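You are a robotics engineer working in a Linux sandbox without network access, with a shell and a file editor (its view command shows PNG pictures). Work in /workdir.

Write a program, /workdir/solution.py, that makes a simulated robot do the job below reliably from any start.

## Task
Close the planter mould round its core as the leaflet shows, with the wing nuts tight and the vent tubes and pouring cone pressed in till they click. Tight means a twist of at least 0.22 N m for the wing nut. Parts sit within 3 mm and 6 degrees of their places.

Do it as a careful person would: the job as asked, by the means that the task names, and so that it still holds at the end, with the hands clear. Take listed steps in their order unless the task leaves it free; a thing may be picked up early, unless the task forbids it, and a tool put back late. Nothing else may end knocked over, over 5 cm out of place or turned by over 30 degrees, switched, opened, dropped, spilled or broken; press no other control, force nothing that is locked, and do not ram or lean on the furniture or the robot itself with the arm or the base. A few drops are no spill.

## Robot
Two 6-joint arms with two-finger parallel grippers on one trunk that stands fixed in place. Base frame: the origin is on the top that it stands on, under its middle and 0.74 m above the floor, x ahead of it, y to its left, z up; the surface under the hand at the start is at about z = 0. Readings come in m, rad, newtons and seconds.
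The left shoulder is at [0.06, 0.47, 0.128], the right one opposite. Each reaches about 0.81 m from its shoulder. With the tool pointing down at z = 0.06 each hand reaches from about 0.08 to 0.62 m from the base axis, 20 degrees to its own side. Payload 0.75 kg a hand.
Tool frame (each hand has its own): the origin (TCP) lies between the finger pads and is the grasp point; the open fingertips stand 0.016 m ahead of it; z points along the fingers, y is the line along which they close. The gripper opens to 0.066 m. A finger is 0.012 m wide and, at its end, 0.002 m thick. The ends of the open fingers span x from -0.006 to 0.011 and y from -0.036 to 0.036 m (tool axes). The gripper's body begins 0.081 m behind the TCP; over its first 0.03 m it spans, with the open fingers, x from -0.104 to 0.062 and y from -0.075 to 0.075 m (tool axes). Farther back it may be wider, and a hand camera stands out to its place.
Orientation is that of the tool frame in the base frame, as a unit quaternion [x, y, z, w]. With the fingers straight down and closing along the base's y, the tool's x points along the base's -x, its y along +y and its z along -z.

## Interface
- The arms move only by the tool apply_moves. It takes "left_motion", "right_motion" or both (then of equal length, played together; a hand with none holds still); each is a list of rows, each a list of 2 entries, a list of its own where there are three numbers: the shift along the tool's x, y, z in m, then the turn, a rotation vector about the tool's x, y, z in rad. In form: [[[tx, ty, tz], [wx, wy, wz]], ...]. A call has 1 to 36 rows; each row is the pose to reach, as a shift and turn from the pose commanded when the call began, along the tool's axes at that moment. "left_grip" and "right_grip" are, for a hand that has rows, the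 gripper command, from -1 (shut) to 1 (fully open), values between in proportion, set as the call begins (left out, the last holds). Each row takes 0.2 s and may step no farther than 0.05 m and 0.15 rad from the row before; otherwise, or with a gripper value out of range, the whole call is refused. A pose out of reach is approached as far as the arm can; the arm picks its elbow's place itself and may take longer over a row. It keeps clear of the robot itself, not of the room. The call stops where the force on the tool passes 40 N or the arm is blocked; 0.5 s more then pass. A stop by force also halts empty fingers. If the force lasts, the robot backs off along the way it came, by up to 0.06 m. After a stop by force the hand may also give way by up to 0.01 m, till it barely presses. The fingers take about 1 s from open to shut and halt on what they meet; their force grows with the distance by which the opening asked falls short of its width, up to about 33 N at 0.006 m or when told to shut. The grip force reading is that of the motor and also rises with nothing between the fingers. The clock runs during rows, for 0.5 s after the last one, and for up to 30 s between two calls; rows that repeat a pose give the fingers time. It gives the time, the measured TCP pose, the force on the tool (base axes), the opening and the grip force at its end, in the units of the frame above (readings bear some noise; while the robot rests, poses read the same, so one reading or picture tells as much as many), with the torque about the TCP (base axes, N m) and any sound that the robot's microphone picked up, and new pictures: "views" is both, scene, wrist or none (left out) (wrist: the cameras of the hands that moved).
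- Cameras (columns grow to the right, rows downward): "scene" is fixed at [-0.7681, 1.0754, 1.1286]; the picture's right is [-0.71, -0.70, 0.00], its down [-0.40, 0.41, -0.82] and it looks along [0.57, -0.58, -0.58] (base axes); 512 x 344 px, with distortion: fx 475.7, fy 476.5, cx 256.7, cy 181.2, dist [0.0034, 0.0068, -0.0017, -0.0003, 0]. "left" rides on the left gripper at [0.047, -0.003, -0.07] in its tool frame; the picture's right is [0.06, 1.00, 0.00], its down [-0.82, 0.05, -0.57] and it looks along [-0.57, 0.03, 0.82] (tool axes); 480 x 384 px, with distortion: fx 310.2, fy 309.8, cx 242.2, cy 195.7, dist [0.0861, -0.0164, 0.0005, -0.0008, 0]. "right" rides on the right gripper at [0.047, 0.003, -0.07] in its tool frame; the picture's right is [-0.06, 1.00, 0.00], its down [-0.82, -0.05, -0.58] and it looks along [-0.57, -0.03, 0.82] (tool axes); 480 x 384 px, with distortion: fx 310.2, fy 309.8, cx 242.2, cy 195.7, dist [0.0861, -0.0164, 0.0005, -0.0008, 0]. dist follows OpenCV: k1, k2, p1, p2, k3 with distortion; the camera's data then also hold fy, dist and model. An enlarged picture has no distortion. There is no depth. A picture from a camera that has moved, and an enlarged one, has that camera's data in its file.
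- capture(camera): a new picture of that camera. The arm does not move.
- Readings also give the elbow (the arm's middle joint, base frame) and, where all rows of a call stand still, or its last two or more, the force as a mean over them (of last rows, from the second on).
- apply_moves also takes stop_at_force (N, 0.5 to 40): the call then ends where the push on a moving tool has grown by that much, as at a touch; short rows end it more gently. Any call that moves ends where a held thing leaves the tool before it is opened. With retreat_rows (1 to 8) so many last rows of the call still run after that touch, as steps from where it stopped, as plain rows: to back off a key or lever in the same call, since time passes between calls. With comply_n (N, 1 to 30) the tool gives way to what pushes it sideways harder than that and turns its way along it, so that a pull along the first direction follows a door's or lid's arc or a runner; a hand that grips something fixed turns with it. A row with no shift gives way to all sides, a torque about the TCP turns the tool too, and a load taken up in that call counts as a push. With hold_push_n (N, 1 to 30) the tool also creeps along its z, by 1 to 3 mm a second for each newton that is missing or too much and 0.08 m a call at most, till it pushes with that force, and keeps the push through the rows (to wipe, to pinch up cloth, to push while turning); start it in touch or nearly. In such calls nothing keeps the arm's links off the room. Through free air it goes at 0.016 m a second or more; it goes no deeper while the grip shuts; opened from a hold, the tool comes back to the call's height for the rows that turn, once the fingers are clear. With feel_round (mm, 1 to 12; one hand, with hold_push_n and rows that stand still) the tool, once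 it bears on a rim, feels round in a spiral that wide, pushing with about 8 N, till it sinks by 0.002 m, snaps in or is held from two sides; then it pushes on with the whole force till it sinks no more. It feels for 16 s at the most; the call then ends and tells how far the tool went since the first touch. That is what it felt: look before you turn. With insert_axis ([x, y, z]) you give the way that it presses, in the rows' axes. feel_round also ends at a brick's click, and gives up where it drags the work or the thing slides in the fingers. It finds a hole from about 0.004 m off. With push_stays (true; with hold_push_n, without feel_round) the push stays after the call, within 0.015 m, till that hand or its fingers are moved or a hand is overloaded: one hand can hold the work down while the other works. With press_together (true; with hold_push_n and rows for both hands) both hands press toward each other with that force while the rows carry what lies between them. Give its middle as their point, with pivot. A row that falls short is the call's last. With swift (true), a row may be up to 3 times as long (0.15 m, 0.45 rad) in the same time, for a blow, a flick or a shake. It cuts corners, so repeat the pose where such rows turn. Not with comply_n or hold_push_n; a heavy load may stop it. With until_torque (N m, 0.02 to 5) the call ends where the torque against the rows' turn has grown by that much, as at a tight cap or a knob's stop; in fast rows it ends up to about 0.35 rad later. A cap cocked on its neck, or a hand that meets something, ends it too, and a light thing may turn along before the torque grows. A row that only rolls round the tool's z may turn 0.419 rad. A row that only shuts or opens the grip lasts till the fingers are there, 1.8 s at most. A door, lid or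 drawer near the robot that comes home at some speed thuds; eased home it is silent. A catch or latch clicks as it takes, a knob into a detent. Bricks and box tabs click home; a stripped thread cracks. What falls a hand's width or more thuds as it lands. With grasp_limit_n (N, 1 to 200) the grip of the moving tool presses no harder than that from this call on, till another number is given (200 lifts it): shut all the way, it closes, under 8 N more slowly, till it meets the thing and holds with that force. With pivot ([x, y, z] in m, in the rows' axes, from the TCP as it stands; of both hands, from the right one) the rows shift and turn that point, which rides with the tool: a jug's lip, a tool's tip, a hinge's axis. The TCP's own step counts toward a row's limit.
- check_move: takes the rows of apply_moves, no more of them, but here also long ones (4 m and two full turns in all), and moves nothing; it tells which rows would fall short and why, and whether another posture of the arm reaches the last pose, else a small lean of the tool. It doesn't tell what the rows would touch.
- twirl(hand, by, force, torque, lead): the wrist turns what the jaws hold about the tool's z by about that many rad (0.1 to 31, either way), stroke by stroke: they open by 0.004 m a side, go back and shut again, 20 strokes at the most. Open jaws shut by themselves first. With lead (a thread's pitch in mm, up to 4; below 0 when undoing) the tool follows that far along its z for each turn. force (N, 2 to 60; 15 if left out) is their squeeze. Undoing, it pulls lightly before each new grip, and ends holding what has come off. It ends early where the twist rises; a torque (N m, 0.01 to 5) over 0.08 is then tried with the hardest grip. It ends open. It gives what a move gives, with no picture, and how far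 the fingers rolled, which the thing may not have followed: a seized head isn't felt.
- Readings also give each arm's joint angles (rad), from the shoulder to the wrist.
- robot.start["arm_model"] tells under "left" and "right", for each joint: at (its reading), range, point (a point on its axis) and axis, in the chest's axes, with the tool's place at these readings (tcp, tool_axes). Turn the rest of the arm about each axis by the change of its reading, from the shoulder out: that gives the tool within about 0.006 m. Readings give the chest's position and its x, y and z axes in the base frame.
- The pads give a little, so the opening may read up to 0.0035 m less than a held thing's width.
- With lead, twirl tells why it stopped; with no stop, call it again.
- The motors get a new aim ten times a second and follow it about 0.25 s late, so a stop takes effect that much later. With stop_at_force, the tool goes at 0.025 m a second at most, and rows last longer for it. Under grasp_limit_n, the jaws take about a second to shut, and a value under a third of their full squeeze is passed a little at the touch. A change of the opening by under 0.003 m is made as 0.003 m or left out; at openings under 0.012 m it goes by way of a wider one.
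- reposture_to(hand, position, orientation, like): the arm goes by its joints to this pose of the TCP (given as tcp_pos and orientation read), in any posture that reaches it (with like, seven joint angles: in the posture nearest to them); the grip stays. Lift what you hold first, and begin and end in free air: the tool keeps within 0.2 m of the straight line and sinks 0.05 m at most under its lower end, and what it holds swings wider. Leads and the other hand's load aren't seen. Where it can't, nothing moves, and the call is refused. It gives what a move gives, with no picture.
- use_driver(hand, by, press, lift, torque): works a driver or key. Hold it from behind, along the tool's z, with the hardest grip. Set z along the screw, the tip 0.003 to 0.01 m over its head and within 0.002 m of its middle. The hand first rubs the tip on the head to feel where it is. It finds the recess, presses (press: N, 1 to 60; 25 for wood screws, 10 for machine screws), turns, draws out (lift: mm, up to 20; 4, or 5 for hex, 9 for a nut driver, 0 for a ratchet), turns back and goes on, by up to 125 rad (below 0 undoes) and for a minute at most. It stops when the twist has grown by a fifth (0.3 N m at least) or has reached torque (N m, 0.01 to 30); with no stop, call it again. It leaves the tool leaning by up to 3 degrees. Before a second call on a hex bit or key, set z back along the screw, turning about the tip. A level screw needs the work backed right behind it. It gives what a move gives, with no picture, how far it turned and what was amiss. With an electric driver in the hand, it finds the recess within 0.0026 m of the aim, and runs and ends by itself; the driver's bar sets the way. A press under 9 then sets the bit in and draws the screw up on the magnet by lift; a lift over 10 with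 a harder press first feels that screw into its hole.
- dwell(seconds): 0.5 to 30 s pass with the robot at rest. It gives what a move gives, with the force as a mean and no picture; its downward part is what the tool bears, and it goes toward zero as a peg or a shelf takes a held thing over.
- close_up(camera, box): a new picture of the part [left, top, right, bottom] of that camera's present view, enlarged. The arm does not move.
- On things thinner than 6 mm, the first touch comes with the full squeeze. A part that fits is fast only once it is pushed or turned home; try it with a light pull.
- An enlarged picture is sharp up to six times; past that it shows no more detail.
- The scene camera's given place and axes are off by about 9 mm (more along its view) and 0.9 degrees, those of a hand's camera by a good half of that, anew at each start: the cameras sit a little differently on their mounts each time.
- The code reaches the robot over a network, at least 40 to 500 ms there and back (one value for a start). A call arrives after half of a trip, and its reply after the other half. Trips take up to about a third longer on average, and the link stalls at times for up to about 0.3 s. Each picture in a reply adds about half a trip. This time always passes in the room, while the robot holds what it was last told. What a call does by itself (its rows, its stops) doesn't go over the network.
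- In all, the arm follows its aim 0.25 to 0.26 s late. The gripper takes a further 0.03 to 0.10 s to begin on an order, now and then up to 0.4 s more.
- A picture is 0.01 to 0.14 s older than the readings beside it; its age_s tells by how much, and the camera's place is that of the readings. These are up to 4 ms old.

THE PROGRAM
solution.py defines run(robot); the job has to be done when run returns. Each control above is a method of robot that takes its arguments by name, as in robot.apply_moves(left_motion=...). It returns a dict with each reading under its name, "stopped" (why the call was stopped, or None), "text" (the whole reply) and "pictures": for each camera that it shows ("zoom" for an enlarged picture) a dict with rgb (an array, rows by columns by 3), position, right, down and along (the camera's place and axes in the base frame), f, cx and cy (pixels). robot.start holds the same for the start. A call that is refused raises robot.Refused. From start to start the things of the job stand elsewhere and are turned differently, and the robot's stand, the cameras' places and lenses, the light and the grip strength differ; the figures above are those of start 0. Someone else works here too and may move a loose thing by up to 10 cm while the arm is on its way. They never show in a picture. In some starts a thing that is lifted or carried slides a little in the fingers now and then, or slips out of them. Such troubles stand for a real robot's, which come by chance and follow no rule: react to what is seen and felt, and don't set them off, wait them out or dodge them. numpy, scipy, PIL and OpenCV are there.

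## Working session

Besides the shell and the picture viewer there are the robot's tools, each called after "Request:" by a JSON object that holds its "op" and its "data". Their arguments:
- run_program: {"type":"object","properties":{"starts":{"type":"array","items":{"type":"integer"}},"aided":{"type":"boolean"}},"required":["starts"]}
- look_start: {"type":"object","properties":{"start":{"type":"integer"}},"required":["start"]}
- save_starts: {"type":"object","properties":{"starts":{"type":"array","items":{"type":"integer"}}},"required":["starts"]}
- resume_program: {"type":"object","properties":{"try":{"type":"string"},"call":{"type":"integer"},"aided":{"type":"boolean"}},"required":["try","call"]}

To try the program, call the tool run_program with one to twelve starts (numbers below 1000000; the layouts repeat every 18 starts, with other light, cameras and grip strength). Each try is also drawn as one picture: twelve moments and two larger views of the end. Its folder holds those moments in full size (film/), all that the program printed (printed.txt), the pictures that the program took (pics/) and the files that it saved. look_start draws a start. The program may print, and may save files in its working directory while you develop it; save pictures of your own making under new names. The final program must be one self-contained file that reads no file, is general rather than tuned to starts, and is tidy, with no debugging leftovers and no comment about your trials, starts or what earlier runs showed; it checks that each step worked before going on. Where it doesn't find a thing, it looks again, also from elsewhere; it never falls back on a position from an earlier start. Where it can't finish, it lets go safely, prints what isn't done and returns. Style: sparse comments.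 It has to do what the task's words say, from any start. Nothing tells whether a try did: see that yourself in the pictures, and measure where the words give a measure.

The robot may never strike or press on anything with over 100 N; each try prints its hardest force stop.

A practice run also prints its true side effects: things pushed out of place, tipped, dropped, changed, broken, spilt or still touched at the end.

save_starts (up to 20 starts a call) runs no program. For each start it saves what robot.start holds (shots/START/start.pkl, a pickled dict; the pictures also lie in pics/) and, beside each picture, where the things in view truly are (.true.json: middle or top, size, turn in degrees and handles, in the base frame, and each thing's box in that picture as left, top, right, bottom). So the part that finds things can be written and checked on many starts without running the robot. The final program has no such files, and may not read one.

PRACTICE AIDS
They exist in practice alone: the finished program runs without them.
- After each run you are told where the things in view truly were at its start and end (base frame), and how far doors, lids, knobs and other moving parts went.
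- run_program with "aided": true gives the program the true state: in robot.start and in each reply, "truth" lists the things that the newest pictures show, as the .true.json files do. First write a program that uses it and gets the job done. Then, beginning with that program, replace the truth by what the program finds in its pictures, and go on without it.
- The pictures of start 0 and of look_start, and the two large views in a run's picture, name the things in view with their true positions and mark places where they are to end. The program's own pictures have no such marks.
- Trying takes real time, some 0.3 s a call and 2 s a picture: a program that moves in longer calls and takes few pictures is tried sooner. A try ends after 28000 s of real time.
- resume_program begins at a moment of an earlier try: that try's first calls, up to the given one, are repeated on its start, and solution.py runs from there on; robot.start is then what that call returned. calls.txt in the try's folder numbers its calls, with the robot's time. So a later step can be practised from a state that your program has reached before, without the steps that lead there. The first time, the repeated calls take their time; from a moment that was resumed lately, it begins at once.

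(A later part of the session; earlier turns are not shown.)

```bash
cd /workdir; cat src/k_build.py
```

```text
# ---------------------------------------------------------------- building the mould

TIGHT = 0.4         # N m over the twist that is read while the nut runs free


def seats(radius, z, first=0, yaws=(0,)):
    return [turn(z=(first + 90 * k) * DEG) @ shift(radius * MM, 0, z * MM) @ turn(z=yaw * DEG)
            for k in range(4) for yaw in yaws]


SEATS = {CORE: seats(0, 23.5, 0, (0, 30, 60)), QUARTER: seats(0, 18, 45), CLIP: seats(82.3, 18), LID: seats(0, 108.1),
         NUT: seats(94, 116, 45, ROUND), TUBE: seats(43, 108.93, 0, ROUND), CONE: seats(0, 122.6, 0, (0, 30, 60))}
UNFASTENED = {NUT: 0.008, TUBE: 0.002}      # how high a part stands over its seat at first


class Job(Porter):
    def sight(self, arm, place):
        """Looks at the held part and at where it goes; returns the plate's pose in that picture."""
        thing = arm.held
        self.check_hold(arm)
        thing.pose = arm.tool @ arm.hold
        shot = self.shoot(arm, np.r_[thing.points(), apply(self.plate.pose @ place, thing.kind.points)], 0.03)
        self.in_hand(arm, shot)
        return self.see_mould(shot, thing)

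    def too_crooked(self, arm, T):
        """Whether the part has tipped in the fingers so far that the hand cannot bring it down from pose T."""
        q = arm.ik(np.array([T, shift(z=-0.01) @ T]))
        tipped = norm(rotvec(inv(arm.taken) @ arm.hold)) > 8 * DEG
        return arm.ease(q[0]) < -0.03 or tipped and self.map().clearance(arm, q, hand_points(arm.gap)).min() < 0

    def line_up(self, arm, place, point=(0, 0, 0), level=0.7 * MM):
        """Brings the held part to a place in the plate's frame, with the most care for one of its points."""
        for again in (False, True):
            plate = self.sight(arm, place)
            T, P = plate @ place @ inv(arm.hold), apply(arm.hold, point)
            error = arm.error(T, P)
            self.note("off", np.round(error[:3] / MM, 1), np.round(error[3:] / DEG, 1))
            if self.too_crooked(arm, T):
                raise Trouble("the %s sits too crookedly in the fingers" % arm.held.kind.name)
            if again and norm(error[:2]) < 1.3 * level and abs(error[2]) < 0.003:
                break
            if norm(error[:3]) > 0.004:
                self.straight(arm, T, 0.01)
            arm.settle(T, P, level, 2 * MM, 0.6 * DEG, 5)
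        return plate

    def height(self, arm, pose):
        """How far the held part is above a pose."""
        self.check_hold(arm)
        self.note("height", np.round(-arm.error(pose @ inv(arm.hold))[:3] / MM, 1), arm.force)
        return (arm.tool @ arm.hold)[2, 3] - pose[2, 3]

    def sink(self, arm, start, end, step=0.005):
        arm.follow(line(arm, start @ inv(arm.hold), end @ inv(arm.hold)), step=step, touching=True)
        return self.height(arm, end)

    def seen_in(self, arm, place, depth, felt):
        """Whether the picture shows the held part upright and, unless that was felt, so deep and true under a place."""
        plate = self.sight(arm, place)
        off = inv(plate @ place) @ arm.tool @ arm.hold
        self.note("seen in", U(off), felt)
        return angle(off[:3, 2], EZ) < 15 * DEG and (felt or off[2, 3] < -depth and norm(off[:2, 3]) < 0.0018)

    def enter(self, arm, place, depth, point=(0, 0, 0), level=0.7 * MM, feel=None):
        """Lines the part up at a place and gets it down by `depth` at least, by feel if need be.

        The soft arm yields under a push, so the readings then overstate the depth and a picture has the last word.
        Later attempts aim nearer and farther, since that is what a picture tells worst.
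        """
        for attempt, nearer in enumerate((0, 0, 1.5, -1.5, 3)):
            aim = place @ frame(np.cross(inv(arm.hold)[:3, 1], EZ) * (nearer * MM if feel else 0))
            plate = self.line_up(arm, aim, point, level)
            start, lead = plate @ aim, 0.007 if feel else depth + 0.004
            gone = lead - self.sink(arm, start, start @ shift(z=-lead), 0.004)
            if feel or gone < depth and attempt:
                force, width = feel or (8, 4)
                arm.push(force, feel_round=width + min(attempt, 3))
                gone = -self.height(arm, start)
            self.note("gone", round(gone / MM, 1))
            inside = gone > depth and norm(arm.error(start @ inv(arm.hold), apply(arm.hold, point))[:2]) < 0.006
            if feel and depth - 0.002 < gone < 0.03:
                inside = self.seen_in(arm, place, depth - 0.003, inside)
            if inside:
                return plate
            low = arm.tool
            self.straight(arm, shift(z=max(gone, 0) + 0.008) @ low, 0.01)
            if feel and gone > 0.002 and arm.tool[2, 3] < low[2, 3] + 0.003:    # it has caught on
                self.note("caught on")
                self.straight(arm, low, 0.01, touching=True)
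                return plate
            arm.sync()
        raise Trouble("the %s did not go in" % arm.held.kind.name)

    def hover(self, arm, place):
        self.travel(arm, self.plate.pose @ place @ shift(z=0.01) @ inv(arm.hold))

    def over_pins(self, arm, seat):
        top = seat @ shift(z=0.022)
        self.hover(arm, top)
        plate = self.enter(arm, top, 0.012)
        self.sink(arm, plate @ seat @ shift(z=0.006), plate @ seat @ shift(z=-0.003))

    def lower_quarter(self, arm, seat):
        """Between two others a quarter leans outward, so that its foot is behind the post before its flanges come
        down to the neighbours. With the foot against the post they have the most room."""
        def at(out, z, tilt):
            return seat @ shift(0.083 + out * MM, aside * MM, z * MM) @ turn(y=tilt * DEG) @ shift(-0.083)

        between, foot, inward, aside = len(self.seated(QUARTER)) > 1, (0.065, 0, 0), 0, 0
        lean = max([0] + [a for a in (8, 12) if between and len(self.usable(
            arm, [self.plate.pose @ at(0, 105, a) @ inv(arm.hold)], self.map(), 0.002))])
        first, then = (0, 4.5) if lean else (2.4, 2.4) if between else (0.5, 0.5)
        self.hover(arm, at(first, 95, lean))
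        for _ in range(4):
            way = [at(out, z, lean) for out, z in ((first - inward, 95), (first - inward, 87), (then, 86), (then, 76))]
            plate, hold = self.line_up(arm, way[0], foot, 1 * MM), arm.hold
            for a, b in zip(way, way[1:]):
                high = self.sink(arm, plate @ a, plate @ b, 0.004)
            self.sight(arm, way[-1])
            swung = rotvec(inv(hold) @ arm.hold)[0]
            self.note("swung", lean, round(swung / DEG, 1))
            if abs(swung) > 3 * DEG:
                aside -= 1.2 * np.sign(swung)
            elif high > 0.005:
                inward = 1.5 - inward
            else:
                break
            self.straight(arm, shift(z=0.028) @ arm.tool, 0.01)
            arm.sync()
        else:
            raise Trouble("a quarter did not go in")
        aside = 0
        if self.sink(arm, plate @ way[-1], plate @ at(1, 20, 0), 0.012) > 0.008:
            raise Trouble("a quarter stuck on its way down")
        self.enter(arm, at(0.8, 17, 0), 0.0145, foot, 1 * MM)

    def lower_clip(self, arm, seat):
        nearer = -0.9 * MM * inv(arm.hold)[:2, 0]       # the black clip's outline puts it too far from the camera
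        top = seat @ shift(*nearer, 0.0933)
        self.hover(arm, top)
        plate = self.enter(arm, top, 0.0135, feel=(6, 3))
        for _ in range(4):      # pulling a jammed clip back would lift the quarters
            if self.height(arm, plate @ seat) < 0.015:
                break
            arm.push(6, feel_round=3)

    def lower_nut(self, arm, seat):
        top = seat @ shift(z=0.014)
        self.hover(arm, top)
        self.enter(arm, top, 0.006, feel=(5, 2))

    def lower_tube(self, arm, seat):
        top = seat @ shift(z=0.0105)
        self.hover(arm, top)
        self.enter(arm, top, 0.0087, feel=(5, 4))

    def lower_cone(self, arm, seat):
        top = seat @ shift(z=0.019)
        self.hover(arm, top)
        self.enter(arm, top, 0.008, feel=(8, 3))
        self.press(arm, (16, 20, 24))

    @staticmethod
    def misplaced(thing, plate):
        kind, off = thing.kind, inv(plate @ thing.seat) @ thing.pose
        middle = kind.centre * [1, 1, 0]
        gap = apply(off, middle) - middle
        leeway = {NUT: 0.013, TUBE: 0.007, CONE: 0.012}.get(kind)
        turned = angle(off[:3, 2], EZ) if leeway or kind is CORE else norm(rotvec(off))
        return norm(gap[:2]) > 0.003 or gap[2] > (leeway or 0.003) or turned > (14 if kind in (TUBE, CONE) else 6) * DEG

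    def check_seat(self, arm, thing):
        """Returns how far the part stands above its seat. A doubt is settled by a look from another side."""
        start, opening, guess = arm.tool, arm.gap, thing.pose
        plate = self.examine(arm, thing)
        if plate is None or self.misplaced(thing, plate):
            thing.pose = guess
            plate = self.examine(self.go_and_see(thing), thing)
            if plate is None:
                self.miss(thing)
            if self.misplaced(thing, plate):
                thing.seat = None
                raise Trouble("a %s did not sit right" % thing.kind.name)
            self.travel(arm, start, opening)
        return (inv(plate @ thing.seat) @ thing.pose)[2, 3]

    def from_above(self, thing, height, opening):
        """The arm and its posture for the fingertips at a height over the part's seat, as upright as reach allows."""
        def crowding(arm, q):
            rolls = np.linspace(-1.9, 1.9, 14) if thing.kind is NUT else q[5:]
            room = obstacles.clearance(arm, np.array([np.r_[q[:5], r] for r in rolls]), hand_points(opening)).min()
            return 20 * max(0, 0.012 - room)

        spot, obstacles, options = self.plate.pose @ thing.seat @ shift(z=height), self.map([thing]), []
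        for arm, lean in product(self.arms, range(-20, 21, 4)):
            tools = np.array([spot @ turn(z=yaw * DEG) @ DOWN @ turn(y=lean * DEG) @ shift(z=-TIP) for yaw in ROUND])
            q = arm.ik(tools)
            ease = np.minimum(arm.ease(q), 0.3) + np.minimum(arm.ease(arm.ik(tools @ BACK)), 0.15)
            options += zip(0.015 * abs(lean) + 0.02 * abs(q[:, 5]) - ease, [arm] * len(q), q)
        return cheapest(options, crowding)[1:]

    def unclicked(self):
        """How many of the tubes and the cone that are in, or going in, have not clicked or have popped out again."""
        parts = self.seated(TUBE) + self.seated(CONE) + [arm.held for arm in self.arms if arm.held]
        return max(0, len(parts) - self.sounds.count("snap") + self.sounds.count("pop"))

    def press(self, arm, forces):
        for force in forces:
            if self.unclicked():
                arm.push(force, 7)
                self.note("pressed", force, np.round(arm.tool[:3, 3] / MM, 1), arm.force, arm.gap)

    def press_home(self, thing, pinch):
        """Presses on a tube or the cone, held between the fingers or with their tips; returns the arm that did it."""
        height, opening = (0.0365, 0.027) if pinch else (0.053, 0.006) if thing.kind is TUBE else (0.04, 0.016)
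        arm, q = self.from_above(thing, height, opening)
        self.travel(arm, arm.fk(q) @ BACK, opening if pinch else OPEN)
        self.check_seat(arm, thing)
        T = arm.fk(q) @ shift(-0.0025)
        T[:2, 3] += (apply(thing.pose, height * EZ) - apply(arm.fk(q), TIP * EZ))[:2]
        self.straight(arm, T @ shift(z=-0.02), opening=opening)
        self.straight(arm, T, 0.01)
        arm.settle(T, (0, 0, TIP), 1 * MM, 2 * MM, 1.5 * DEG, 4)
        if pinch:
            arm.set_fingers(0)
        self.press(arm, (16, 20) if pinch else (20, 25, 30))
        arm.set_fingers(opening if pinch else 0)      # spread fingers would take the cone along
        self.straight(arm, arm.tool @ BACK)
        thing.pose = self.plate.pose @ thing.seat
        return arm

    def click(self, arm, thing):
        """Presses a tube or the cone home and, once one has been heard to pop out, the others as well."""
        others = [t for t in self.seated(TUBE) + self.seated(CONE) if t is not thing]
        for attempt, part in product(range(3), [thing] + others):
            if self.unclicked() and (part is thing or "pop" in self.sounds):
                arm = self.press_home(part, part.kind is TUBE and not attempt)
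        if self.unclicked():
            thing.seat = None
            raise Trouble("a %s did not click" % thing.kind.name)
        self.check_seat(arm, thing)

    def strokes(self, arm, nut, T):
        """Turns a wing nut with the fingers as a fork, half a turn at a time, until it is tight."""
        end, free = 1.8, []
        arm.way = np.zeros(6)
        arm.send([arm.aim(np.r_[arm.ik(T)[:5], arm.q[5]], arm.way)])
        for _ in range(17):
            if not arm.roll(end - arm.q[5], wait=4, opening=0.026, until_torque=0.3):
                break
            free.append(arm.torque[2])
            nut.strokes += 1
            error = arm.error(T)[:3]
            arm.roll(-np.pi - 0.5, wait=2, nudge=0.5 * error * (abs(error) > 0.7 * MM), opening=0.05)
            self.note("stroke", free[-1], np.round(error / MM, 1))
        else:
            return False
        for _ in range(12):
            self.note("twist", arm.torque[2], round(arm.q[5], 2), arm.force, np.round(arm.error(T)[:3] / MM, 1))
            if arm.torque[2] > np.median(free or 0.15) + TIGHT:
                return True
            arm.roll(0.07)
        return False

    def tighten(self, arm, nut):
        arm, q = self.from_above(nut, 0.009, 0.05)
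        place = inv(self.plate.pose) @ arm.fk(q)
        for _ in range(3):
            self.travel(arm, self.plate.pose @ place @ BACK, 0.05)
            self.check_seat(arm, nut)
            T = self.plate.pose @ place
            T[:2, 3] = (nut.pose + self.plate.pose @ nut.seat)[:2, 3] / 2 - 0.008 * T[:2, 2]
            q = arm.ik(T)
            q[5] = wrap(q[5] + heading(T[:, 1]) - heading(nut.pose[:, 0]) - 60 * DEG + 0.3, np.pi) - 0.3
            T = arm.fk(q)
            self.go(arm, arm.ik(T @ shift(z=-0.03)))
            self.straight(arm, T, 0.01)
            arm.settle(T, (0, 0, TIP), 1 * MM, 2 * MM, 1.5 * DEG, 4)
            tight = self.strokes(arm, nut, T)
            wings = heading(arm.tool[:, 1]) - (28 if tight else 60) * DEG
            nut.pose = frame((self.plate.pose @ nut.seat)[:3, 3], rot(wings * EZ))
            arm.set_fingers(0.05)
            self.straight(arm, arm.tool @ BACK)
            self.examine(arm, nut)
            if tight and (nut.strokes >= 10 or self.check_seat(arm, nut) < 0.003):
                nut.seat = nut.seat @ turn(z=heading((inv(self.plate.pose @ nut.seat) @ nut.pose)[:, 0]))
                return
        raise Trouble("a wing nut did not get tight")

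    def open_seats(self, kind):
        """The seats still to be filled; the second of four parts goes opposite the first."""
        taken = [apply(t.seat, kind.centre)[:2] for t in self.seated(kind)]
        spots = [(seat, apply(seat, kind.centre)[:2]) for seat in SEATS[kind]]
        if len(taken) == 1 and kind in (QUARTER, NUT):
            return [seat for seat, p in spots if norm(p + taken[0]) < 0.02]
        return [seat for seat, p in spots if all(norm(p - other) > 0.02 for other in taken)]

    def nearest_seat(self, kind, pose):
        return min(self.open_seats(kind), key=lambda seat: kind.differ(self.plate.pose @ seat, pose))

    def hints(self, kind):
        """Poses for a missing part: on the seat over which it was lost, near that place, anywhere on the table."""
        if kind in self.last_seen:
            seat = self.plate.pose @ self.nearest_seat(kind, self.last_seen[kind])
            last = apply(self.last_seen[kind], kind.centre)[:2]
            if norm(apply(seat, kind.centre)[:2] - last) < 0.015:
                yield seat @ shift(z=UNFASTENED.get(kind, 0))
            shots = self.survey(places(last - 0.13, last + 0.13), 0.32, 3)
            yield from self.candidates(kind, shots, last - 0.2, last + 0.2)
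        shots = []
        for distance in (0.42, 0.33):
            shots += self.survey(places(*TABLE), distance, 10, shots)
            yield from self.candidates(kind, shots)

    def look_for(self, kind):
        """Follows up each hint with a close look. A part that turns up on a seat stays there."""
        for pose in self.hints(kind):
            thing, others = Thing(kind, pose), [t for t in self.things if t.kind is kind]
            self.things.append(thing)
            try:
                self.confirm(thing)
                if any(norm(other.centre() - thing.centre()) < 0.012 for other in others):
                    self.miss(thing)
            except Trouble:
                if thing in self.things:
                    raise
                continue
            seat = self.nearest_seat(kind, thing.pose)
            if kind.differ(self.plate.pose @ seat, thing.pose) < 0.015:
                thing.seat, thing.pose = seat, kind.nearest(thing.pose, self.plate.pose @ seat)
            if not self.missing(kind):
                self.last_seen.pop(kind, None)
                return

    def mount(self, kind, rise, lower, secure):
        """Brings one more part to its seat, or finishes one that is there."""
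        if self.missing(kind):
            self.look_for(kind)
        unfinished = [t for t in self.seated(kind) if not t.done]
        if unfinished:
            thing = unfinished[0]
            arm = self.go_and_see(thing)
        else:
            lift = shift(z=0.025 if kind is CLIP else 0)
            arm, seat = self.fetch(kind, [s @ lift for s in self.open_seats(kind)], rise)
            thing, seat = arm.held, seat @ inv(lift)
            thing.strokes, thing.done = 0, False
            try:
                lower(arm, seat)
            except Trouble:
                if not self.seated(CLIP):
                    for quarter in self.seated(QUARTER):
                        quarter.done = False
                raise
            thing.seat, pose = seat, self.plate.pose @ seat @ shift(z=UNFASTENED.get(kind, 0))
            self.let_go(arm, pose if self.height(arm, pose) < 0.025 else arm.tool @ arm.hold)
        secure(arm, thing)
        thing.pose, thing.done = self.plate.pose @ thing.seat, True

    def clear_site(self):
        """Moves a small part away if the closed mould would leave no room to take it."""
        mould = [(kind.mesh, self.plate.pose @ seat) for kind in (LID, NUT) for seat in SEATS[kind][::6]]
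        for thing in [t for t in self.things if t.kind in (NUT, TUBE, CONE)]:
            if norm(thing.centre() - self.plate.centre()) < 0.25:
                now, later = (self.planner(thing, extra).takes(thing.pose) for extra in ((), mould))
                try:
                    if now and (not later or later[0][0] > now[0][0] + 4) and self.grasp(thing, *now[0][1:]):
                        self.note("clearing", thing.kind.name)
                        arm = now[0][1]
                        self.straight(arm, shift(z=0.03) @ arm.tool)
                        self.put_aside(arm, mould)
                except Trouble:
                    self.recover()

    def build(self):
        steps = ((CORE, 0.04, self.over_pins, self.check_seat),
                 (QUARTER, 0.12, self.lower_quarter, self.check_seat),
                 (CLIP, 0.09, self.lower_clip, self.check_seat),
                 (LID, 0.04, self.over_pins, self.check_seat),
                 (NUT, 0.03, self.lower_nut, self.tighten),
                 (TUBE, 0.03, self.lower_tube, self.click),
                 (CONE, 0.05, self.lower_cone, self.click))
        troubles = dict.fromkeys(SEATS, 0)
        while any(map(self.undone, SEATS)):
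            step = next(step for step in steps if self.undone(step[0]))
            kind = step[0]
            self.note("step", kind)
            try:
                if self.mould_lost:
                    self.find_mould()
                if kind in (QUARTER, LID) and not self.seated(kind):
                    self.clear_site()
                self.mount(*step)
            except (Trouble, ValueError) as trouble:
                print("Setback with the %s: %s." % (kind.name, trouble))
                self.note("TROUBLE", trouble)
                troubles[kind] += 1
                self.recover()
                if troubles[kind] > 5 + 2 * kind.count or any(arm.held for arm in self.arms):
                    raise

    def undone(self, kind):
        return kind.count - sum(t.done for t in self.seated(kind))

    def finish(self):
        self.recover()
        for arm in self.arms:
            try:
                if arm.held:
                    self.let_go(arm, arm.tool @ arm.hold)
                self.park(arm)
            except Trouble as trouble:
                print("Could not clear the hands: %s." % trouble)


def run(robot):
    job = Job(robot)
    try:
        job.get_ready()
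        job.build()
    except Exception as trouble:
        print("Stopped: %s." % trouble)
    job.finish()
    left = ["%d x %s" % (job.undone(kind), kind.name) for kind in SEATS if job.undone(kind)]
    print("Not done: %s." % ", ".join(left) if left else "The mould is closed.")
```

```bash
cd /workdir; cat src/h_hands.py; cat src/e_fit.py; cat dev/t_off.py; cat dev/t_zoom.py; cat tmp/ed.py
```

```text
# ---------------------------------------------------------------- moving about and looking

class Thing:
    """seat: its place in the plate's frame once it has been put there; done: checked, and made fast if need be."""

    def __init__(self, kind, pose):
        self.kind, self.pose, self.seat, self.done = kind, pose, None, False
        self.failed, self.strokes = [], 0

    def centre(self):
        return apply(self.pose, self.kind.centre)

    def points(self):
        return apply(self.pose, self.kind.points)


CAMERA_DOWN = turn(z=-QUARTER_TURN) @ turn(x=np.pi)


class Hands:
    """Both arms and what is known of the things on the table."""

    def __init__(self, robot):
        self.robot, self.sounds = robot, []
        self.arms = [Arm(robot, side, self.sounds) for side in ("left", "right")]
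        self.things, self.fixtures, self.leaflet = [], [], []
        self.plate, self.mould_lost, self.last_seen, self.missed = None, False, {}, []
        self.chance = np.random.default_rng(0)

    def meshes(self, without=()):
        held = [arm.held for arm in self.arms]
        return [(t.kind.mesh, t.pose) for t in self.things if t not in without and t not in held]

    def map(self, without=(), extra=()):
        return Map(self.meshes(without) + STAND + BEYOND + self.fixtures + list(extra))

    def outline(self, arm, opening=None):
        load = arm.held and apply(arm.hold, arm.held.kind.points)
        return hand_points(max(arm.gap, opening or 0), load)

    def check_hold(self, arm):
        if arm.held and arm.gap < arm.grip.least - 0.0005:
            thing, arm.held = arm.held, None
            thing.pose = arm.tool @ arm.hold
            self.miss(thing)

    def miss(self, thing, how="went missing"):
        """Forgets where a thing is, so that it will be looked for anew."""
        self.things.remove(thing)
        self.last_seen.setdefault(thing.kind, thing.pose)
        self.missed.append(thing)
        raise Trouble("a %s %s" % (thing.kind.name, how))

    def park(self, arm):
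        q = np.array([np.sign(arm.shoulder[1]) * 0.25, -0.5, 1.9, 0, 1.5, 0])
        if abs(arm.q - q).max() > 0.2:
            self.go(arm, q)

    def go(self, arm, q, opening=None):
        for _ in range(3):
            arm.sync()
            path, gap = route(arm, q, self.map(), self.outline(arm, opening))
            self.note("go", arm.side, q, gap, len(path))
            if gap < 0:
                raise Trouble("no clear way for the %s arm" % arm.side)
            arrived = arm.follow(path, opening=opening)
            self.check_hold(arm)
            if arrived and abs(arm.q - q).max() < 0.12:
                return
            if arm.reply["stopped"]:
                break
        raise Trouble("the %s arm was stopped on its way" % arm.side)

    def travel(self, arm, T, opening=None):
        for other in self.arms:
            if other is not arm:
                self.park(other)
        self.go(arm, arm.ik(T), opening)

    def straight(self, arm, T, step=0.02, **args):
        arm.follow(line(arm, arm.tool, T), step=step, **args)
        self.check_hold(arm)

    def shoot(self, arm, points=None, margin=0.006):
        """A picture, enlarged to the given points."""
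        pic = self.robot.start["pictures"][arm.side]
        size = np.array(pic["rgb"].shape[1::-1])
        middle, half = size / 2, size / 2
        if points is not None:
            P = apply(inv(arm.tool @ arm.mount), points)
            z = np.maximum(P[:, 2:], 0.03)
            uv = P[:, :2] / z * pic["f"] * 1.02 + [pic["cx"], pic["cy"]]
            grow = margin * pic["f"] / z
            lo, hi = np.clip((uv - grow).min(0), 0, size), np.clip((uv + grow).max(0), 0, size)
            half = size / 2 * np.clip(((hi - lo) / size).max(), 0.2, 1)
            middle = np.clip((lo + hi) / 2, half, size - half)
        window = [int(round(v)) for v in np.r_[middle - half, middle + half]]
        return Shot(arm, arm.call("close_up", camera=arm.side, box=window)["pictures"]["zoom"])

    def gaze(self, arm, point, distance, yaw, pitch=0.0, roll=0.0):
        """Tool pose from which the camera looks at a point; yaw counts from the line from the shoulder."""
        bearing = heading(point - arm.shoulder) + yaw
        camera = frame(point) @ turn(z=bearing) @ turn(y=-pitch) @ turn(x=roll) @ shift(z=distance)
        return camera @ turn(z=np.pi) @ CAMERA_DOWN @ inv(arm.mount)

    def usable(self, arm, poses, obstacles, margin=0.02):
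        """The postures for those of the poses that are within reach and clear."""
        q = arm.ik(np.array(poses))
        q = q[arm.ease(q) > 0.03]
        return q[obstacles.clearance(arm, q, self.outline(arm)) > margin] if len(q) else q

    def tour(self, arm, postures):
        """Goes to each of the postures that can be reached, the nearest first."""
        postures = list(postures)
        while postures:
            q = postures.pop(np.argmin([duration([arm.q, q]) for q in postures]))
            try:
                self.travel(arm, arm.fk(q), OPEN)
            except Trouble:
                continue
            yield

    def go_and_see(self, thing):
        """Brings a camera near a thing from a new side; returns its arm."""
        point, obstacles, options = thing.centre(), self.map(), []
        for arm, (pitch, poor) in product(self.arms, ((15, 0), (35, 0), (50, 10))):
            poses = [self.gaze(arm, point, distance, yaw * DEG, pitch * DEG)
                     for yaw in range(0, 360, 30) for distance in (0.18, 0.25, 0.32)[:3 if poor else 2]]
            for q in self.usable(arm, poses, obstacles):
                now, then = (apply(T, arm.mount[:3, 3]) - point for T in (arm.tool, arm.fk(q)))
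                options.append((duration([arm.q, q]) + 10 * norm(then) + 5 * (angle(now, then) < 0.5) + poor, arm, q))
        if not options:
            self.miss(thing, "lies where it cannot be looked at")
        _, arm, q = min(options, key=lambda o: o[0])
        self.travel(arm, arm.fk(q), OPEN)
        return arm

    def survey(self, places, distance, count, earlier=()):
        """Pictures that, with earlier ones, show the places on the table as often as can be."""
        def shows(camera):
            P = apply(inv(camera), places)
            u, v = abs(P[:, 0] / P[:, 2]), P[:, 1] / P[:, 2]
            return ((u < 0.68) & (abs(v) < 0.53) & ((v < -0.28) | (u < 0.35 + 0.3 * v))) / norm(P, axis=1)

        obstacles, options = self.map(), []
        for arm in self.arms:
            poses = [self.gaze(arm, p, distance, yaw * DEG, lean * DEG) for p in places[::len(places) // 50 + 1]
                     for yaw in range(0, 360, 45) for lean in (0, 15, 35)]
            options += [(arm, q) for q in self.usable(arm, poses, obstacles)]
        worth = np.array([shows(arm.fk(q) @ arm.mount) for arm, q in options])
        want = 0.2 ** sum((shows(shot.camera()) > 0 for shot in earlier), np.zeros(len(places)))
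        chosen, shots = [], []
        for _ in range(count if options else 0):
            k = np.argmax(worth @ want)
            chosen.append(options[k])
            want *= 1 - 0.8 * (worth[k] > 0)
        for arm in self.arms:
            shots += [self.shoot(arm) for _ in self.tour(arm, [q for a, q in chosen if a is arm])]
        return shots

    def varied_views(self, arm, point, count):
        poses = [self.gaze(arm, point, 0.28, yaw * DEG, pitch * DEG, roll * DEG)
                 for yaw in range(-165, 180, 30) for pitch in (0, 20, 40) for roll in (-20, 0, 20)]
        q = self.usable(arm, poses, self.map())
        chosen = [q[norm(q - arm.q, axis=1).argmin()]]
        while len(chosen) < count:
            chosen.append(q[norm((q[:, None] - chosen) * [2, 2, 2, 1, 1.5, 0.5], axis=2).min(1).argmax()])
        return chosen

    def around(self, thing, arm=None):
        """What may hide a thing."""
        near = [t for t in self.things if norm(t.centre() - thing.centre()) > 0.25]
        out = self.meshes(near + [thing])
        if arm is not None and arm.held not in (None, thing):
            out.append((arm.held.kind.mesh, arm.tool @ arm.hold))
        return out

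    def note(self, *what):
        pass
# ---------------------------------------------------------------- fitting models to pictures

class Shot:
    """A picture of a wrist camera with the joint readings it was taken at, or of the scene camera."""

    def __init__(self, arm, pic):
        self.arm, self.view = arm, View(pic, arm.gain if arm else table_gain(pic["rgb"]))
        self.given = camera_frame(pic)
        if arm:
            self.gap, self.read = arm.gap, arm.ik(self.given @ inv(arm.nominal))

    def fingers(self):
        return [(fingers(self.gap), inv(self.arm.mount))] if self.arm else []

    def tool(self):
        return self.arm.fk(self.read + self.arm.offset)

    def camera(self):
        return self.tool() @ self.arm.mount if self.arm else self.given

    def pixels(self, P):
        return self.view.project(apply(inv(self.camera()), P))


class Fit:
    """The pose near a guess at which a mesh's edges lie on the pictures' edges.

    The guess is good to `spread` (shift in mm, turn in degrees) in the frame `axes`;
    `error` is how far off an edge may be at first; `around` lists what, besides the fingers, can hide the mesh.
    """

    def __init__(self, mesh, guess, shots, axes, spread, error, around=(), count=220):
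        cameras = [inv(shot.camera()) for shot in shots]
        scale = [shot.view.f / norm(apply(C @ guess, mesh.V.mean(0))) for shot, C in zip(shots, cameras)]
        others = [[] if around is None else shot.fingers() + [(m, C @ T) for m, T in around]
                  for shot, C in zip(shots, cameras)]
        weight = 1 / (np.array(spread) * np.repeat([MM, DEG], 3))
        pose = guess
        for _ in range(6):
            sigmas = [max(1.3, error * s) for s in scale]
            self.edges = [Edges(shot.view, mesh, C @ pose, Stage([(mesh, C @ pose)] + hiding), 2.5 * sigma + 1, count)
                          for shot, C, hiding, sigma in zip(shots, cameras, others, sigmas)]
            for share in (1, 0.85, 0.7, 0.6):
                terms = [e.equations(C @ pose, max(1.3, share * sigma))
                         for e, C, sigma in zip(self.edges, cameras, sigmas)]
                self.information, g = (sum(t) for t in zip(*terms))
                J = weight[:, None] * adjoint(inv(axes) @ pose)
                r = weight * untwist(inv(axes) @ pose @ inv(guess) @ axes)
                pose = pose @ twist(np.linalg.solve(self.information + J.T @ J, g - J.T @ r))
            if max(sigmas) < 2.5:
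                break
            error *= 0.42
        self.pose, self.seen = pose, sum(e.weight.sum() for e in self.edges)
        self.quality = sum(e.sure @ e.weight for e in self.edges) / (self.seen + 3)
        self.support = sum(e.strength @ e.weight for e in self.edges) / (self.seen + 3)


def root(information, shift_floor, turn_floor):
    """Whitening matrix for a fit's error, with a floor under its precision."""
    covariance = inv(information + 1e-3 * np.eye(6)) + np.diag(np.repeat([shift_floor, turn_floor], 3) ** 2)
    return np.linalg.cholesky(inv(covariance)).T


class Calibration:
    """Finds the arms' joint offsets and camera mounts from views of the fingers and of things on the table."""

    SPREAD = np.tile(np.r_[[2 * DEG] * 6, 4 * MM, 4 * MM, 8 * MM, [0.6 * DEG] * 3], 2)

    def __init__(self, arms):
        self.arms, self.x, self.sightings = arms, np.zeros(24), {}

    def add(self, shot, thing, fit):
        floor = (0.2 * MM, 0.06 * DEG) if thing else (0.3 * MM, 0.3 * DEG)
        self.sightings[shot, thing] = inv(fit.pose) @ shot.camera(), root(fit.information, *floor)

    def add_fingers(self, shots, errors):
        for error in errors:
            for shot in shots:
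                tool = shot.tool()
                self.add(shot, None, Fit(fingers(shot.gap), tool, [shot], tool, (6, 6, 12, 1, 1, 1), error, None, 120))
            self.solve()

    def adopt(self, x, origins):
        for arm, own in zip(self.arms, x[:24].reshape(2, 12)):
            arm.offset, arm.mount = own[:6], arm.nominal @ twist(own[6:])
        for (thing, origin), own in zip(origins.items(), x[24:].reshape(-1, 3)):
            thing.pose = origin @ flat(*own)

    def residuals(self, x, origins):
        self.adopt(x, origins)
        cameras = {shot: inv(shot.camera()) for shot in {shot for shot, _ in self.sightings}}
        return np.array([W @ untwist(T @ (cameras[shot] @ thing.pose if thing else inv(shot.arm.mount)))
                         for (shot, thing), (T, W) in self.sightings.items()])

    def solve(self):
        before = [arm.offset.copy() for arm in self.arms]
        origins = {t: flat(*t.pose[:2, 3], heading(t.pose[:, 0])) for _, t in self.sightings if t}
        x = np.r_[self.x, np.zeros(3 * len(origins))]
        spread = np.r_[self.SPREAD, [0.1, 0.1, 0.5] * len(origins)]
        for _ in range(4):
            r = self.residuals(x, origins)
            J = np.stack([self.residuals(x + 1e-6 * e, origins) - r for e in np.eye(len(x))], -1) * 1e6
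            w = 1 / (1 + (r ** 2).sum(1) / (20 + 3 * np.median((r ** 2).sum(1))))
            H = np.einsum("nij,nik,n->jk", J, J, w) + np.diag(spread ** -2)
            x = x - np.linalg.solve(H, np.einsum("nij,ni,n->j", J, r, w) + x / spread ** 2)
        self.x = x[:24]
        self.adopt(x, origins)
        self.note("solved", x, origins)
        for arm, old in zip(self.arms, before):
            arm.q = arm.q + arm.offset - old
            arm.tool = arm.fk(arm.q)

    def note(self, what, x, origins):
        self.misfit = norm(self.residuals(x, origins), axis=1)
from replay import *
import replay, __main__
__main__.Again=Again; __main__.Fake=Fake
Again.note=lambda s,w,*a: print(w,'|'.join('%.2f v%.2f (%.3f,%.3f,%.3f)'%(f.support,f.vote,*f.centre) for f in a[1])) if w=='candidates' else None
def closed(job,n):
    for kind in (CORE,QUARTER,CLIP,LID,NUT):
        for t in [t for t in job.things if t.kind is kind][:n if kind is NUT else 4]:
            t.seat=job.open_seats(kind)[0]; t.pose=job.plate.pose@t.seat
job=pickle.load(open('/workdir/tmp/job_050_start116.pkl','rb'))
lost=min((t for t in job.things if t.kind is NUT),key=lambda t:norm(t.centre()[:2]-[.51,-.29])); job.things.remove(lost); closed(job,3)
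shots=[shot_of(job.arms[1],job.robot.pic(n),OPEN) for n in (555,557,559)]
t=time.time(); job.candidates(NUT,shots,lost.centre()[:2]-0.2,lost.centre()[:2]+0.2); print(time.time()-t)
# empty studs
for name in ('046_start55','046_start57','046_start61','046_start65','046_start69'):
    R=Run(name,10); job=R.job; n=max(k for k in R.pics if k<=job.robot['n']); shot=R.shot(n); out=[]
    for seat in SEATS[NUT][::18]:
        guess=job.plate.pose@seat@shift(z=0.008); around=job.meshes()
        if shot.view.inside(shot.pixels(guess[:3,3]),30):
            fs=[Fit(NUT.mesh,guess@turn(z=y*DEG),[shot],guess,(1,1,4,2,2,20),4*MM,around) for y in range(0,180,20)]
            f=max(fs,key=lambda f:f.support); out.append('%.2f/%d@%.1f'%(f.support,f.seen,shot.view.f/norm(guess[:3,3]-shot.camera()[:3,3])/1e3))
    print(name,out)
import sys; sys.path.insert(0,'/workdir/dev')
from lab import *
def is_nut(self,arm,fit,around):
    out=[]
    for m in (0.012,0.025):
        shot=self.shoot(arm,apply(fit.pose,NUT.points),m)
        f=Fit(NUT.mesh,fit.pose,[shot],frame(apply(fit.pose,NUT.centre)),(3,3,3,8,8,8),3*MM,around); out.append('%.2f/%d'%(f.support,f.seen)); snap(self,'z',[shot],f)
    c=apply(fit.pose,NUT.centre); d=min([norm(np.array(t['centre'])-c) for t in TRUE],default=1)
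    say('ZOOM','real' if d<0.025 else 'false',np.round(c,3),'%.2f'%fit.support,*out); return True
Porter.is_nut=is_nut
TRUE=[]
@guarded
def run(robot,box):
    job=Job(Rob(robot)); box.append(job); keep=[]
    note=Hands.note
    Hands.note=lambda s,w,*a:(keep.append(a[0]) if w=='stock' else None,note(s,w,*a))
    job.get_ready(); TRUE.extend(t for L in job.robot.truths for t in L if 'wing' in t['name'])
    for t in [t for t in job.things if t.kind is NUT]:
        for _ in range(2):
            try: job.confirm(t)
            except Trouble as e: say('REJECTED',np.round(t.centre(),3),e); break
    cone=[t for t in job.things if t.kind is CONE]
    for c in cone: c.pose=shift(0.012,0.008)@c.pose
    job.missing=lambda k:5
    for pose in job.candidates(NUT,keep[0])[:12]:
        t=Thing(NUT,pose); job.things.append(t)
        try: job.confirm(t); say('PASSED',np.round(t.centre(),3)); job.things.remove(t)
        except Trouble as e: say('REJECTED',np.round(t.centre(),3),e)
import re
def sub(path,old,new,count=1):
    s=open('/workdir/src/'+path).read()
    assert s.count(old)>=1,(path,old[:60])
    assert count!=1 or s.count(old)==1,('many',path,old[:60])
    open('/workdir/src/'+path,'w').write(s.replace(old,new))
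def between(path,a,b,new):
    """replaces from the start of a up to the start of b (or the end)"""
    s=open('/workdir/src/'+path).read()
    assert s.count(a)==1,(path,a,s.count(a))
    i=s.index(a); j=s.index(b,i+1) if b else len(s)
    open('/workdir/src/'+path,'w').write(s[:i]+new+s[j:])
```

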